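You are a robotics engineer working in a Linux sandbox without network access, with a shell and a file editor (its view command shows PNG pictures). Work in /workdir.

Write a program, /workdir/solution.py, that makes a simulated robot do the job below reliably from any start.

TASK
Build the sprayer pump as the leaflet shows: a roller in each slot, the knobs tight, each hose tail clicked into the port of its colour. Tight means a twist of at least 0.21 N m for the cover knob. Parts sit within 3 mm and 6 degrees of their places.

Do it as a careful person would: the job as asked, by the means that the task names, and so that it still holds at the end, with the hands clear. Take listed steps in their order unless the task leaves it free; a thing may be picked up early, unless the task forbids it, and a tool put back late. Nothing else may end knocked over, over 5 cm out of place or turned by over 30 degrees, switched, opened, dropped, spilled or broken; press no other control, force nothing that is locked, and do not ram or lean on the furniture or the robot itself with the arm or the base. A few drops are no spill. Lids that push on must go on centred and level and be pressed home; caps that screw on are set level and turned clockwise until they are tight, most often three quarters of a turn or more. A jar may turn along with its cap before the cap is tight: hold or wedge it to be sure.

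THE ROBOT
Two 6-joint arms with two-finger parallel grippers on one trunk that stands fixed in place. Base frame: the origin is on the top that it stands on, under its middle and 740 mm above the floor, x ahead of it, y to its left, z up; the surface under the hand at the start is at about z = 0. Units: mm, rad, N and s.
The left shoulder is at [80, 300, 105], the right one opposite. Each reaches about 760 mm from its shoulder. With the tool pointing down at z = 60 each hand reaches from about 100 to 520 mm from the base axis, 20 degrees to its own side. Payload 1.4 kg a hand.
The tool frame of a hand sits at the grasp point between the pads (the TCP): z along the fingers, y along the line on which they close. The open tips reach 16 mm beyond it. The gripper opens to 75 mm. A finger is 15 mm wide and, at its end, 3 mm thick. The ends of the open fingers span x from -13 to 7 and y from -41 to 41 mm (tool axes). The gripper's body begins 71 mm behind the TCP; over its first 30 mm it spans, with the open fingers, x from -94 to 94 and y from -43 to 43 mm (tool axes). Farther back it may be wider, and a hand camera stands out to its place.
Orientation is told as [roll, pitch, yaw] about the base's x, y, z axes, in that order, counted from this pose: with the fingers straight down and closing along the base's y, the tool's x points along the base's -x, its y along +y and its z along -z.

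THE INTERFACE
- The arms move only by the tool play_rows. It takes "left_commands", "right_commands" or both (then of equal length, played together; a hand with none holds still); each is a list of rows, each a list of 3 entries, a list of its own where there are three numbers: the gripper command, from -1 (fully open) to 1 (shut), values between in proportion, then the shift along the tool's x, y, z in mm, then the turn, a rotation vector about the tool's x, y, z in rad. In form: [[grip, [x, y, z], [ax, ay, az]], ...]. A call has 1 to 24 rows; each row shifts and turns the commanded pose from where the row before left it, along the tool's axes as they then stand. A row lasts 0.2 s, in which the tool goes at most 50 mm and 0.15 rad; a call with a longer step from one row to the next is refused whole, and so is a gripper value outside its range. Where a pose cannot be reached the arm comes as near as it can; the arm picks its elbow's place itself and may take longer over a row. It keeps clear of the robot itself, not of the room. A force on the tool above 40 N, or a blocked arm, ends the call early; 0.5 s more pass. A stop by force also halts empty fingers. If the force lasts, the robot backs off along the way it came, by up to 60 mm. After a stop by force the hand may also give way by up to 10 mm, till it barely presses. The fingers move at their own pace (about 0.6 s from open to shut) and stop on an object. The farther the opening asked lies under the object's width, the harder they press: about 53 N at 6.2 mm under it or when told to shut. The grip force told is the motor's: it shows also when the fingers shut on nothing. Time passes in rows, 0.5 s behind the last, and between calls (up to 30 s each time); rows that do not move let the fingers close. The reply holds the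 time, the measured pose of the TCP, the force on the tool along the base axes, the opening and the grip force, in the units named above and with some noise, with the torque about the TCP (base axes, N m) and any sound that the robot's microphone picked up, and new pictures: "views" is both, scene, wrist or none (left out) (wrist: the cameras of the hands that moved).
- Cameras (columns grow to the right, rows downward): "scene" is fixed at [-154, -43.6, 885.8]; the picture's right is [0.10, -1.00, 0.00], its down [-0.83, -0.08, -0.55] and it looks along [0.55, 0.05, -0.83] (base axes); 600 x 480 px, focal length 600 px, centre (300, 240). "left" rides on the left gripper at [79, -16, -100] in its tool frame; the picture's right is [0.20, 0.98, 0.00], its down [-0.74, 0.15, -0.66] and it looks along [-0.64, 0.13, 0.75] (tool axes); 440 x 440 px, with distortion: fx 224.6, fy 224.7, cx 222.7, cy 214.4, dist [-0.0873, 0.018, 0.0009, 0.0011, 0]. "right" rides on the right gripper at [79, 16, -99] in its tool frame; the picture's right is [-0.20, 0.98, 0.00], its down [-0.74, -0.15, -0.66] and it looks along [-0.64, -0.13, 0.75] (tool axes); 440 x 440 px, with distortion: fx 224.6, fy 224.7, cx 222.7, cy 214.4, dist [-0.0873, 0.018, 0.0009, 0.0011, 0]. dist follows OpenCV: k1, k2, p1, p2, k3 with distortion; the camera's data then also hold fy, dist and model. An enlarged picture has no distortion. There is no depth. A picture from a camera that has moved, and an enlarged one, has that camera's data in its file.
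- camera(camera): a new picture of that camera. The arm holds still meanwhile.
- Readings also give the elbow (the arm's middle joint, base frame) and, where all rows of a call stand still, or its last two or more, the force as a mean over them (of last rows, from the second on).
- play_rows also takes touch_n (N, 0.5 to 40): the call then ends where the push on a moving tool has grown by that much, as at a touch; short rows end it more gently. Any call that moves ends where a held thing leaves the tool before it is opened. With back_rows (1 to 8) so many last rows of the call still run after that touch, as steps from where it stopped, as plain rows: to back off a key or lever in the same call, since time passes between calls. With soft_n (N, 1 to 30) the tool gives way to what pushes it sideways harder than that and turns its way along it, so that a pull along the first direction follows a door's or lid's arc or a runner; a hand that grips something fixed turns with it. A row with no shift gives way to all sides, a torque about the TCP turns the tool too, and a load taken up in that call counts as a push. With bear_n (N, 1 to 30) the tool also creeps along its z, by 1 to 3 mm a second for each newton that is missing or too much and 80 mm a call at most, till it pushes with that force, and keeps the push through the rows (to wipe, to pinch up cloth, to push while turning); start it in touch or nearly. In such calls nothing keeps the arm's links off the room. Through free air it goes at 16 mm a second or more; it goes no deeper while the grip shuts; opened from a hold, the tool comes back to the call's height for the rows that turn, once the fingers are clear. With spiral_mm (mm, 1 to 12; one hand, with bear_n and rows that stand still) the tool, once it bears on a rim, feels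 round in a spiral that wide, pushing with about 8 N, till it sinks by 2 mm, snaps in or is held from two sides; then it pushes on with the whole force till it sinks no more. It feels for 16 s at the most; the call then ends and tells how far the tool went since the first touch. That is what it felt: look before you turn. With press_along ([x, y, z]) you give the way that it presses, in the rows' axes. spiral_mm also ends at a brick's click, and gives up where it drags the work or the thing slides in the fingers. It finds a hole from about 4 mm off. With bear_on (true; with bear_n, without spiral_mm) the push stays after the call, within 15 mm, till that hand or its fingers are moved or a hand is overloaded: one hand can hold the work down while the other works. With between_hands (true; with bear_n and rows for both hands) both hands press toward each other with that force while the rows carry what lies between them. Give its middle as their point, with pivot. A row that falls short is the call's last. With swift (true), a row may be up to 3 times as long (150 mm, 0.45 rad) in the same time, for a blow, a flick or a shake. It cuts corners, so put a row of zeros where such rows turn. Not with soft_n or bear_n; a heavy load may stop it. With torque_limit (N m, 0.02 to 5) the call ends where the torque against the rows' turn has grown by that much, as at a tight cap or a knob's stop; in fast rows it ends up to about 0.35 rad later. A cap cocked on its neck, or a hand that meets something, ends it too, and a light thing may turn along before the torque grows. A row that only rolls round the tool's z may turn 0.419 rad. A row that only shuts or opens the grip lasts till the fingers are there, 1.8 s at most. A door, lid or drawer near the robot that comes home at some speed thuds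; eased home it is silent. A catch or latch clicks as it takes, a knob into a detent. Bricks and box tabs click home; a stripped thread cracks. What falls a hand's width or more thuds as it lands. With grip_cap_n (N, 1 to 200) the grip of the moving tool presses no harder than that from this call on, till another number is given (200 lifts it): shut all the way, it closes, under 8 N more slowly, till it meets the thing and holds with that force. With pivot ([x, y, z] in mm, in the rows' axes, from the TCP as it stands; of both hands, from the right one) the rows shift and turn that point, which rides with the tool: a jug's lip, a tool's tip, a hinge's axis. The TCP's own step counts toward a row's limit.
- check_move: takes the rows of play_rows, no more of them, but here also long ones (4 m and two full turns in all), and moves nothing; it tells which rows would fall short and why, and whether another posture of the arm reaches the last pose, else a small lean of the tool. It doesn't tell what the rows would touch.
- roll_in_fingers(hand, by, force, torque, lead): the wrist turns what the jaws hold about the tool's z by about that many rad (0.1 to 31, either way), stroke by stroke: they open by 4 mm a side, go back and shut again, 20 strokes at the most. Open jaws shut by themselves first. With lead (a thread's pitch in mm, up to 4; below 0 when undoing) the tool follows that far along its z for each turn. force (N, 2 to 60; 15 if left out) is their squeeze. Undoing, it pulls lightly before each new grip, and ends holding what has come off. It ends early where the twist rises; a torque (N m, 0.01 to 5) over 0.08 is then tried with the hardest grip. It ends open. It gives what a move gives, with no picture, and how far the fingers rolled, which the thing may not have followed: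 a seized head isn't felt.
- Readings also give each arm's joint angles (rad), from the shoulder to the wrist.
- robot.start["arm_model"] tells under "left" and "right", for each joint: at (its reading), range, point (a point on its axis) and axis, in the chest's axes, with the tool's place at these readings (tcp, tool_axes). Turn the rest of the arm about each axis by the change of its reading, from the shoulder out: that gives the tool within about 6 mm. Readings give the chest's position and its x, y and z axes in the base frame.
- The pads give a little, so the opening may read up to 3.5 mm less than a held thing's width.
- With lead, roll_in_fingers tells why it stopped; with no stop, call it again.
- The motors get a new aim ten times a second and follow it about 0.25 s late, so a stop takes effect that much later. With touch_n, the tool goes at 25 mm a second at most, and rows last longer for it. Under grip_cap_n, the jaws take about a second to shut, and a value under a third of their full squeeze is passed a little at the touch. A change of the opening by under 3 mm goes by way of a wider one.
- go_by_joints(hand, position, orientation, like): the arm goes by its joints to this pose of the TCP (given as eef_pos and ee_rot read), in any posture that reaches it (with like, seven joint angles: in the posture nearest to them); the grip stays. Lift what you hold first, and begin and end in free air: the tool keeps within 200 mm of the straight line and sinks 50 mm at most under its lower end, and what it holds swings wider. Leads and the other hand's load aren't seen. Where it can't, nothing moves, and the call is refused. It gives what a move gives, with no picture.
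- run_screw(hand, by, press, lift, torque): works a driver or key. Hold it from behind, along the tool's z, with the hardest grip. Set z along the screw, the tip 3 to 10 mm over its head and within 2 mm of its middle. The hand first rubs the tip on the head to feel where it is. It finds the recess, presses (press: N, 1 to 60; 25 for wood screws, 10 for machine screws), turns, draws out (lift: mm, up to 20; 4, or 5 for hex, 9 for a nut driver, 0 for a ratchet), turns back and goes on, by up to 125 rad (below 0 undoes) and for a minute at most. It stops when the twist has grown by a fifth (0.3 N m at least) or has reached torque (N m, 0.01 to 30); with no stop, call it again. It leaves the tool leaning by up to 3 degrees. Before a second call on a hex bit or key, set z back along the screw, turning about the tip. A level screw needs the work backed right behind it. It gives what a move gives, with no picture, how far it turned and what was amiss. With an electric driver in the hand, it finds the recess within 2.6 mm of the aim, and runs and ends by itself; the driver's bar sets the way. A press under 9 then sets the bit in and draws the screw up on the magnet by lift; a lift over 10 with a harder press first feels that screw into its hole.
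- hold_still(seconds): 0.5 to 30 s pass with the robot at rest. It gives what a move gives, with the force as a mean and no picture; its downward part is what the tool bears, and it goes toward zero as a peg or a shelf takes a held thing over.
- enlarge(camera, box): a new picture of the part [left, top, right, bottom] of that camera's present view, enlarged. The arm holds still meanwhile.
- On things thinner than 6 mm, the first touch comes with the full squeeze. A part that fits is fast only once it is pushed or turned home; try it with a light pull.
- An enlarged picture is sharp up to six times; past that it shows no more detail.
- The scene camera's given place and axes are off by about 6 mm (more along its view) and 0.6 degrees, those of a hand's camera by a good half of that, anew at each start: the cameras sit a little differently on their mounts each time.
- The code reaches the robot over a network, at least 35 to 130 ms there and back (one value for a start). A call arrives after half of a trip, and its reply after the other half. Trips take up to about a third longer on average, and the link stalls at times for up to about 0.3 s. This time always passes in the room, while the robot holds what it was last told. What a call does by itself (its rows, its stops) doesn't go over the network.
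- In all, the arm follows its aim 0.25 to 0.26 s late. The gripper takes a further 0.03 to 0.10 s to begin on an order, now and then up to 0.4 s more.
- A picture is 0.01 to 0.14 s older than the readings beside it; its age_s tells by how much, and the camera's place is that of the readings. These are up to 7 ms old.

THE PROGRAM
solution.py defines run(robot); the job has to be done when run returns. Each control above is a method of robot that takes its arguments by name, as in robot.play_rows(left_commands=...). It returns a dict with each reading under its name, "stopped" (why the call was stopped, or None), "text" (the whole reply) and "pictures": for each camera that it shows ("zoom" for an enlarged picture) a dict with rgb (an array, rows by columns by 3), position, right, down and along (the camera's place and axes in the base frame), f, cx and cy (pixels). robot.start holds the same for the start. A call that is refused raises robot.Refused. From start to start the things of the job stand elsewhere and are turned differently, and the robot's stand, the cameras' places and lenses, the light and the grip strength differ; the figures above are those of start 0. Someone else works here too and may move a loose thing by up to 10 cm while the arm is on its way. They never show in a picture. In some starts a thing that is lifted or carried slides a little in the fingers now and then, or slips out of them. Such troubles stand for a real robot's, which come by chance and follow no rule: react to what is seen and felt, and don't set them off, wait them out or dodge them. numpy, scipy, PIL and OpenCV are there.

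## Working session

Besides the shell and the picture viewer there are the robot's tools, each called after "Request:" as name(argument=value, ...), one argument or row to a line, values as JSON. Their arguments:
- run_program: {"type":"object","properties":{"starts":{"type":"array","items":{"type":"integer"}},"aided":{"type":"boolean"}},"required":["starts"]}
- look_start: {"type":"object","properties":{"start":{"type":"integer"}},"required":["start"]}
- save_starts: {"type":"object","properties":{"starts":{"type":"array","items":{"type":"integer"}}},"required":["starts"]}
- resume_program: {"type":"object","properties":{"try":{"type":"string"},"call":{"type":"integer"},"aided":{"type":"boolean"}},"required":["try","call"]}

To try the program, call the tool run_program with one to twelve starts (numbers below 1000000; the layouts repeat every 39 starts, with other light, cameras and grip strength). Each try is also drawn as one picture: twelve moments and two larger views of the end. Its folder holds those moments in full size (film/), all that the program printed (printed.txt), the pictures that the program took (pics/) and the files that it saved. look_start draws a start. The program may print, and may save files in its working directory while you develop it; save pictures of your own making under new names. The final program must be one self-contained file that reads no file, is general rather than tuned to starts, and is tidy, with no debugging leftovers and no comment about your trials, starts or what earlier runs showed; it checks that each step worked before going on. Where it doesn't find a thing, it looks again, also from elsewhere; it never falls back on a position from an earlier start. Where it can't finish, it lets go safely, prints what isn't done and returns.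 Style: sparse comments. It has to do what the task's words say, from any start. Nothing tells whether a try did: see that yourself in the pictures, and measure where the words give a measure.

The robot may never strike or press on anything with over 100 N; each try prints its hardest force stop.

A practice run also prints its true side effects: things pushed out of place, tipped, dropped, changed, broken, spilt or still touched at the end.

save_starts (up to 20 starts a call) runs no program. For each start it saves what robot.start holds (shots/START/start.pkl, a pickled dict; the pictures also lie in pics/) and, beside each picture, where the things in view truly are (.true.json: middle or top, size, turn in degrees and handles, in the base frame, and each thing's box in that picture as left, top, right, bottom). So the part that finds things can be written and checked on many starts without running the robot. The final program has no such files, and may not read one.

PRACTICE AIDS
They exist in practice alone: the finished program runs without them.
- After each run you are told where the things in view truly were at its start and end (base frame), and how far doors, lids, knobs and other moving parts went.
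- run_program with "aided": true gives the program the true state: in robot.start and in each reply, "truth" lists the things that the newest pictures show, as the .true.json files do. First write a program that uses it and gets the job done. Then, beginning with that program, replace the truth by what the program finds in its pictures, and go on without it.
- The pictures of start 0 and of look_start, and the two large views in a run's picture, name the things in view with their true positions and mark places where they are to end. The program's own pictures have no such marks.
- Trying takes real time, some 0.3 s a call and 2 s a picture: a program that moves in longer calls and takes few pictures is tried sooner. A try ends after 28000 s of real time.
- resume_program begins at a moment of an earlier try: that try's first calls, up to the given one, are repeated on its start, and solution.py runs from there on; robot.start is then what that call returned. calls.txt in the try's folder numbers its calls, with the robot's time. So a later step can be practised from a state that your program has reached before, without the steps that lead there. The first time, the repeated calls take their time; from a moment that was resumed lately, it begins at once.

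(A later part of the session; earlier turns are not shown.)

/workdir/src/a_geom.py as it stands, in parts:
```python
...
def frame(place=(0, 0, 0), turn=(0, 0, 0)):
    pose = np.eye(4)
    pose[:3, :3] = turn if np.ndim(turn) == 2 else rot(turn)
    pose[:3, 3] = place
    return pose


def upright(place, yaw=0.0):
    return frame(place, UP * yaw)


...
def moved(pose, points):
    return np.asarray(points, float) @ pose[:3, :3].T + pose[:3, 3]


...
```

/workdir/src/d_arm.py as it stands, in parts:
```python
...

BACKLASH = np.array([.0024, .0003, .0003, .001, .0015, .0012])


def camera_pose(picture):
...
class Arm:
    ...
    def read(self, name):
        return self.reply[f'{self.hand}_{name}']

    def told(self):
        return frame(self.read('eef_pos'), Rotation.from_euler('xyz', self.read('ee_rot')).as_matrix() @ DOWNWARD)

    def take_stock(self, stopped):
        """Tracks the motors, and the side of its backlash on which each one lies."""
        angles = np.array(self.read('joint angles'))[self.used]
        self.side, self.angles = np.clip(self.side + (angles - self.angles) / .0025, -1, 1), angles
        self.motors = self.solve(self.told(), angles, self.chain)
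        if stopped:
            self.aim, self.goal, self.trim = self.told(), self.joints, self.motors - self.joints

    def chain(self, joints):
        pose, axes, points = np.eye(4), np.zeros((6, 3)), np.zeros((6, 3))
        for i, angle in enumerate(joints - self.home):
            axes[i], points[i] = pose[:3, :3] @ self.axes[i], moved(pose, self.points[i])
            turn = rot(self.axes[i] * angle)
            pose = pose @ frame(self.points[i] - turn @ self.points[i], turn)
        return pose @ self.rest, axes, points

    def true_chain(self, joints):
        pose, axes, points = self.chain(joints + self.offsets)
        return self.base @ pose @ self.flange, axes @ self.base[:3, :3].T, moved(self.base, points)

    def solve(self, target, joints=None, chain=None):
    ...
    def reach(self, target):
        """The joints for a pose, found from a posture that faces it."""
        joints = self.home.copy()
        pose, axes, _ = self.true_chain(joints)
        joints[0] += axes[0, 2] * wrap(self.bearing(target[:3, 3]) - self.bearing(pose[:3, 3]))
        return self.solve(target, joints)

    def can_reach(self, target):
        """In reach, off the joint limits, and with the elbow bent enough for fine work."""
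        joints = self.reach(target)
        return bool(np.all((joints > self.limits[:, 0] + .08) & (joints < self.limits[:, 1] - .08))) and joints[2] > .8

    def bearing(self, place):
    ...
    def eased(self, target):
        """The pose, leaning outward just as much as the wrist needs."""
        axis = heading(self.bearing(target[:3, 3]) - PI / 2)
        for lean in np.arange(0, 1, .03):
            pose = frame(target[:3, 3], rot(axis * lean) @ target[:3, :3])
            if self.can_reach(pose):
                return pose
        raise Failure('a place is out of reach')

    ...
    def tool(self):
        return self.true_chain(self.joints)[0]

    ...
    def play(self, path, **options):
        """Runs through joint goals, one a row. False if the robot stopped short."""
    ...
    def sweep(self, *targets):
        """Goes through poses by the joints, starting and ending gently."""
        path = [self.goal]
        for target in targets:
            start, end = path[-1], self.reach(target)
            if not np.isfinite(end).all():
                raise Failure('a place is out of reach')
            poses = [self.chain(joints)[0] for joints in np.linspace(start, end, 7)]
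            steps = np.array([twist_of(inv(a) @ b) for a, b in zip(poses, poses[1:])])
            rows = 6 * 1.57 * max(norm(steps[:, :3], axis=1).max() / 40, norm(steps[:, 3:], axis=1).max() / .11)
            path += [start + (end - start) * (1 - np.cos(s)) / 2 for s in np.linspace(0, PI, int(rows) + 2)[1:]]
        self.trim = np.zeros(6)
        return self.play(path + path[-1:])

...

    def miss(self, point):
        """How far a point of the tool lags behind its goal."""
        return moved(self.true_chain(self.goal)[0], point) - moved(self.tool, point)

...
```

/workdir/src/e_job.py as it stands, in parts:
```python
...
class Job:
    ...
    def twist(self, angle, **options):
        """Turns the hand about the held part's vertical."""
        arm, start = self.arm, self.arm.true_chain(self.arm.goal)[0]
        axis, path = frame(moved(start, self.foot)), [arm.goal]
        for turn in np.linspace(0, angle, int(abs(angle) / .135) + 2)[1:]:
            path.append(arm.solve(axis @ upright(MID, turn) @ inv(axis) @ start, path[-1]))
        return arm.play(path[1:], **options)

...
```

```bash
cd /workdir && rm -rf src_026 && cp -r src src_026 && python3 - <<'EOF'
import re
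def sub(path,a,b):
    s=open(path).read(); assert s.count(a)==1,(path,a,s.count(a)); open(path,'w').write(s.replace(a,b))
A='src/d_arm.py'; J='src/e_job.py'
sub(A,'''            self.aim, self.goal, self.trim = self.told(), self.joints, self.motors - self.joints
''','''            self.aim, self.goal, self.trim = self.told(), self.joints, self.motors - self.joints
            self.adrift = True

    def anchor(self):
        """Rows are relative to an aim that a stop leaves unknown; an absolute move on the spot sets it anew."""
        self.take_stock(True)
        with suppress(self.robot.Refused):
            self.reply = self.robot.go_by_joints(hand=self.hand, position=list(self.read('eef_pos')),
                                                 orientation=list(self.read('ee_rot')), like=list(self.read('joint angles')))
            self.take_stock(False)
            self.adrift = False
''')
sub(A,'''    def can_reach(self, target):
        """In reach, off the joint limits, and with the elbow bent enough for fine work."""
        joints = self.reach(target)
        return bool(np.all((joints > self.limits[:, 0] + .08) & (joints < self.limits[:, 1] - .08))) and joints[2] > .8
''','''    def leeway(self, target):
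        """How far the pose keeps the joints off their limits, and the elbow off being too straight for fine work."""
        joints = self.reach(target)
        return np.nan_to_num(np.r_[joints - self.limits[:, 0], self.limits[:, 1] - joints, (joints[2] - .4) / 5].min())
''')
sub(A,"            if self.can_reach(pose):","            if self.leeway(pose) > LEEWAY:")
sub(A,"BACKLASH = np.array([.0024, .0003, .0003, .001, .0015, .0012])\n","BACKLASH = np.array([.0024, .0003, .0003, .001, .0015, .0012])\nLEEWAY = .08\n")
sub(A,'''        path = [self.goal]
        for target in targets:
''','''        if self.adrift:
            self.anchor()
        path = [self.goal]
        for target in targets:
''')
sub(A,'''    def miss(self, point):''','''    def twist(self, point, angle, **options):
        """Turns the hand about the vertical through a point of the tool."""
        start = self.true_chain(self.goal)[0]
        axis, path = frame(moved(start, point)), [self.goal]
        for turn in np.linspace(0, angle, int(abs(angle) / .135) + 2)[1:]:
            path.append(self.solve(axis @ upright(MID, turn) @ inv(axis) @ start, path[-1]))
        return self.play(path[1:], **options)

    def miss(self, point):''')
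EOF
grep -n "can_reach\|\.twist(" src/*.py; grep -h "RET lower" runs/026_start{2,5,12}/dbg.txt | tail -5; grep -A40 "STEP green" runs/026_start12/dbg.txt | cut -c1-200 | tail -5;  grep -B16 -A6 "heard: snap" runs/026_start12/dbg.txt | cut -c1-190 | head -60
```

```text
src/e_job.py:201:            if room > 1 and arm.can_reach(raised(tool, rise)) and arm.can_reach(tool):
src/e_job.py:463:        self.twist(wrap(yaw_of(seat @ grasp @ inv(arm.true_chain(arm.goal)[0])) - PI / 2) + PI / 2)
src/e_job.py:478:            self.twist(-.06)
src/e_job.py:490:            free = self.twist(-angle, torque_limit=.25)
  RET lower 6.468382238388841
  RET lower 8.206317100397655
  RET lower 6.836242421402062
  RET lower -1.3861145894090114
  RET lower -1.8008145189730769
  ERR tail ahead 0.29 aside -0.87 z 0.32
  RET fetch 
 898 1246.8 n1  foot -87.5  -0.4  72.1 lag  -0.7  -0.4  -0.9 |  -0.5   0.2   0.7 F  -1.1   3.1   2.0 Tz 0.04 s0 -1.0 w 14.3 57.9  
 899 1247.6 n1  foot -87.4   0.9  70.6 lag  -0.6   0.7   0.0 |  -0.3   0.1   0.7 F  -1.0   3.7   3.0 Tz 0.02 s0 -1.0 w 14.3 57.9  
 900 1248.3 n1  foot -87.0  -0.1  66.8 lag  -0.3   0.0  -1.6 |  -0.6   0.0   0.6 F  -1.7   7.0   2.8 Tz 0.09 s0 -0.6 w 14.3 57.2  
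  RET fetch 
 898 1246.8 n1  foot -87.5  -0.4  72.1 lag  -0.7  -0.4  -0.9 |  -0.5   0.2   0.7 F  -1.1   3.1   2.0 Tz 0.04 s0 -1.0 w 14.3 57.9  
 899 1247.6 n1  foot -87.4   0.9  70.6 lag  -0.6   0.7   0.0 |  -0.3   0.1   0.7 F  -1.0   3.7   3.0 Tz 0.02 s0 -1.0 w 14.3 57.9  
 900 1248.3 n1  foot -87.0  -0.1  66.8 lag  -0.3   0.0  -1.6 |  -0.6   0.0   0.6 F  -1.7   7.0   2.8 Tz 0.09 s0 -0.6 w 14.3 57.2  
 901 1249.1 n1  foot -86.6  -0.4  63.9 lag  -0.0  -0.1  -2.2 |  -0.8  -0.1   0.7 F  -3.1   9.9   2.6 Tz 0.06 s0 -0.6 w 14.3 57.5  
 902 1249.8 n1  foot -87.0   1.1  63.3 lag  -0.3   1.1  -0.6 |  -0.5   0.0   0.6 F  -0.1   2.4   0.9 Tz 0.01 s0 -0.6 w 14.3 58.3  
 903 1250.6 n1  foot -87.4   0.5  60.0 lag  -0.7   0.7  -1.3 |  -0.7  -0.1   0.6 F  -2.2   9.0   2.5 Tz 0.00 s0 0.2 w 14.3 57.9  
 904 1251.4 n1  foot -87.5   0.7  57.2 lag  -0.8   0.9  -1.8 |  -0.7  -0.1   0.8 F  -2.5   9.9   1.4 Tz 0.03 s0 0.2 w 14.3 58.1  
 905 1252.1 n1  foot -87.6   0.5  54.4 lag  -1.0   0.6  -2.1 |  -0.6  -0.1   0.7 F  -2.5  10.6   3.3 Tz 0.01 s0 1.0 w 14.3 58.3  
 906 1252.9 n1  foot -86.5   1.1  52.7 lag   0.1   1.2  -1.7 |  -0.5  -0.1   0.7 F  -2.6   9.2   2.6 Tz 0.05 s0 1.0 w 14.3 58.0  
 907 1253.6 n1  foot -86.9   1.0  49.6 lag  -0.3   1.0  -2.6 |  -0.4  -0.1   0.7 F  -3.6  10.2   2.5 Tz 0.03 s0 1.0 w 14.3 58.4  
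 908 1254.4 n1  foot -86.6   1.0  48.1 lag   0.0   0.9  -1.8 |  -0.4  -0.1   0.6 F  -2.4   7.9   0.5 Tz 0.05 s0 1.0 w 14.3 57.8  
 909 1255.2 n1  foot -86.6   1.0  45.1 lag   0.0   0.8  -2.3 |  -0.3  -0.1   0.6 F  -2.7   8.8   1.6 Tz 0.00 s0 1.0 w 14.3 58.1  
 910 1255.9 n1  foot -86.7   1.2  42.7 lag  -0.0   0.9  -2.2 |  -0.2  -0.0   0.6 F  -3.7  10.4   2.4 Tz 0.01 s0 1.0 w 14.3 57.9  
 911 1256.7 n1  foot -86.4   1.0  40.9 lag   0.2   0.8  -1.7 |  -0.2  -0.0   0.6 F  -3.0  10.2   4.5 Tz 0.01 s0 1.0 w 14.3 58.1  
 912 1257.4 n1  foot -86.7   1.0  40.5 lag   0.0   0.6  -0.4 |   0.1  -0.0   0.5 F  -2.3   8.6   5.9 Tz 0.02 s0 1.0 w 14.3 57.6  
 913 1258.2 n1  foot -87.0   1.4  39.7 lag  -0.3   0.8   0.2 |   0.3   0.0   0.7 F  -3.3  10.1   7.0 Tz 0.07 s0 1.0 w 14.3 58.2  heard: snap 
 914 1259.0 n1  foot -86.9   1.5  39.5 lag  -0.1   0.7   0.9 |   0.5   0.0   0.6 F  -3.6  10.4   8.1 Tz 0.05 s0 1.0 w 14.3 58.1  
 915 1259.7 n1  foot -87.1   1.6  39.4 lag  -0.3   0.7   1.6 |   0.6   0.2   0.7 F  -1.9   8.3   7.7 Tz 0.04 s0 1.0 w 14.3 57.9  
 916 1260.5 n1  foot -86.7   1.9  39.2 lag   0.2   0.7   2.2 |   1.0   0.2   0.6 F  -2.2   8.3   9.0 Tz 0.10 s0 0.2 w 14.3 58.1  
  RET lower -1.3861145894090114
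  RET insert 
 917 1262.7 n3  foot -87.5   1.9  39.8 lag  -0.6   0.7   2.8 |   1.0   0.3   0.7 F   1.1  -0.8  -0.4 Tz 0.00 s0 0.2 w 24.5 0.0  
--
 944 1289.5 n1  foot  84.5   0.1  69.5 lag  -0.3   0.7  -1.6 |  -0.4   0.2   1.0 F   1.1   3.6   3.2 Tz 0.04 s0 -0.2 w 14.5 58.2  
 945 1290.2 n1  foot  84.6   0.4  67.4 lag  -0.1   0.9  -1.6 |  -0.3   0.2   0.9 F   0.8   2.7   1.9 Tz 0.00 s0 -0.2 w 14.5 57.6  
 946 1291.0 n1  foot  84.4  -0.7  63.7 lag  -0.3   0.0  -2.8 |  -0.6   0.3   0.8 F   2.0   8.3   2.9 Tz -0.02 s0 -0.2 w 14.5 58.3  
 947 1291.8 n1  foot  84.6   0.3  61.7 lag  -0.2   1.0  -2.6 |  -0.5   0.2   0.9 F   1.5   7.1   2.9 Tz 0.04 s0 0.2 w 14.5 58.6  
 948 1292.5 n1  foot  84.8   0.6  61.7 lag   0.0   1.2  -2.6 |  -0.5   0.2   0.9 F   0.4   1.3  -1.4 Tz 0.01 s0 1.0 w 14.5 57.6  
 949 1293.3 n1  foot  85.1   0.5  61.8 lag   0.3   1.1  -2.5 |  -0.5   0.2   0.8 F   1.2   6.0   2.2 Tz 0.01 s0 0.2 w 14.5 57.4  
 950 1294.0 n1  foot  85.1  -1.1  58.2 lag   0.3  -0.3  -3.8 |  -0.8   0.3   0.8 F   1.1   9.8   2.1 Tz 0.00 s0 0.2 w 14.5 57.6  
 951 1294.8 n1  foot  84.8  -0.4  56.8 lag   0.0   0.3  -2.8 |  -0.6   0.3   0.8 F   2.0   7.9   2.5 Tz -0.01 s0 0.2 w 14.5 58.1  
 952 1295.5 n1  foot  84.8   0.2  54.3 lag   0.1   0.8  -3.0 |  -0.5   0.2   0.9 F   2.1   8.8   2.2 Tz 0.03 s0 0.2 w 14.5 58.0  
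 953 1296.3 n1  foot  84.7   0.0  52.5 lag  -0.1   0.7  -2.4 |  -0.5   0.2   0.9 F   2.7   7.6   3.0 Tz 0.01 s0 0.2 w 14.5 57.9  
 954 1297.1 n1  foot  84.5  -0.2  49.8 lag  -0.3   0.4  -3.0 |  -0.5   0.2   0.9 F   1.1   9.0   2.6 Tz 0.00 s0 1.0 w 14.5 57.8  
 955 1297.8 n1  foot  84.8   0.1  47.9 lag   0.1   0.7  -2.7 |  -0.5   0.2   0.9 F   1.9   8.8   1.9 Tz 0.00 s0 0.2 w 14.5 58.3  
 956 1298.6 n1  foot  84.5   0.0  45.3 lag  -0.3   0.6  -2.8 |  -0.5   0.2   0.9 F   0.9   9.5   2.7 Tz 0.01 s0 1.0 w 14.5 58.5  
 957 1299.3 n1  foot  85.0  -0.1  43.3 lag   0.2   0.5  -2.6 |  -0.5   0.1   0.8 F   0.9   9.5   2.8 Tz 0.03 s0 1.0 w 14.5 58.1  
 958 1300.1 n1  foot  84.6   0.2  41.4 lag  -0.3   0.7  -2.3 |  -0.4   0.1   0.8 F   0.7   9.2   3.0 Tz 0.03 s0 1.0 w 14.5 57.9  
 959 1300.9 n1  foot  84.6   0.1  40.9 lag  -0.3   0.5  -0.6 |  -0.3   0.1   0.8 F   0.8   9.7   5.4 Tz 0.08 s0 1.0 w 14.5 57.9  
 960 1301.6 n1  foot  85.0   0.7  39.7 lag   0.1   0.9  -0.4 |   0.1   0.0   0.7 F   1.3   9.6   6.9 Tz 0.03 s0 1.0 w 14.5 57.7  heard: snap 
  RET lower -1.8008145189730769
  RET insert 
 961 1303.4 n3  foot  85.1   0.9  39.7 lag   0.2   1.0  -0.3 |   0.2   0.1   0.7 F  -0.1   0.3   0.1 Tz 0.01 s0 1.0 w 24.6 0.0  
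 962 1305.4 n7  tip   87.0   4.5 107.4 lag   1.7   3.4  -0.0 |   0.8  -0.2  -0.1 F  -2.7  -9.8  -4.2 Tz -0.10 s0 1.0 w 24.6 0.2  
  SEATV tail v195 merit 0.94 off [ 1.38 -0.29  0.  ]
  SEAT red hose tail True
```

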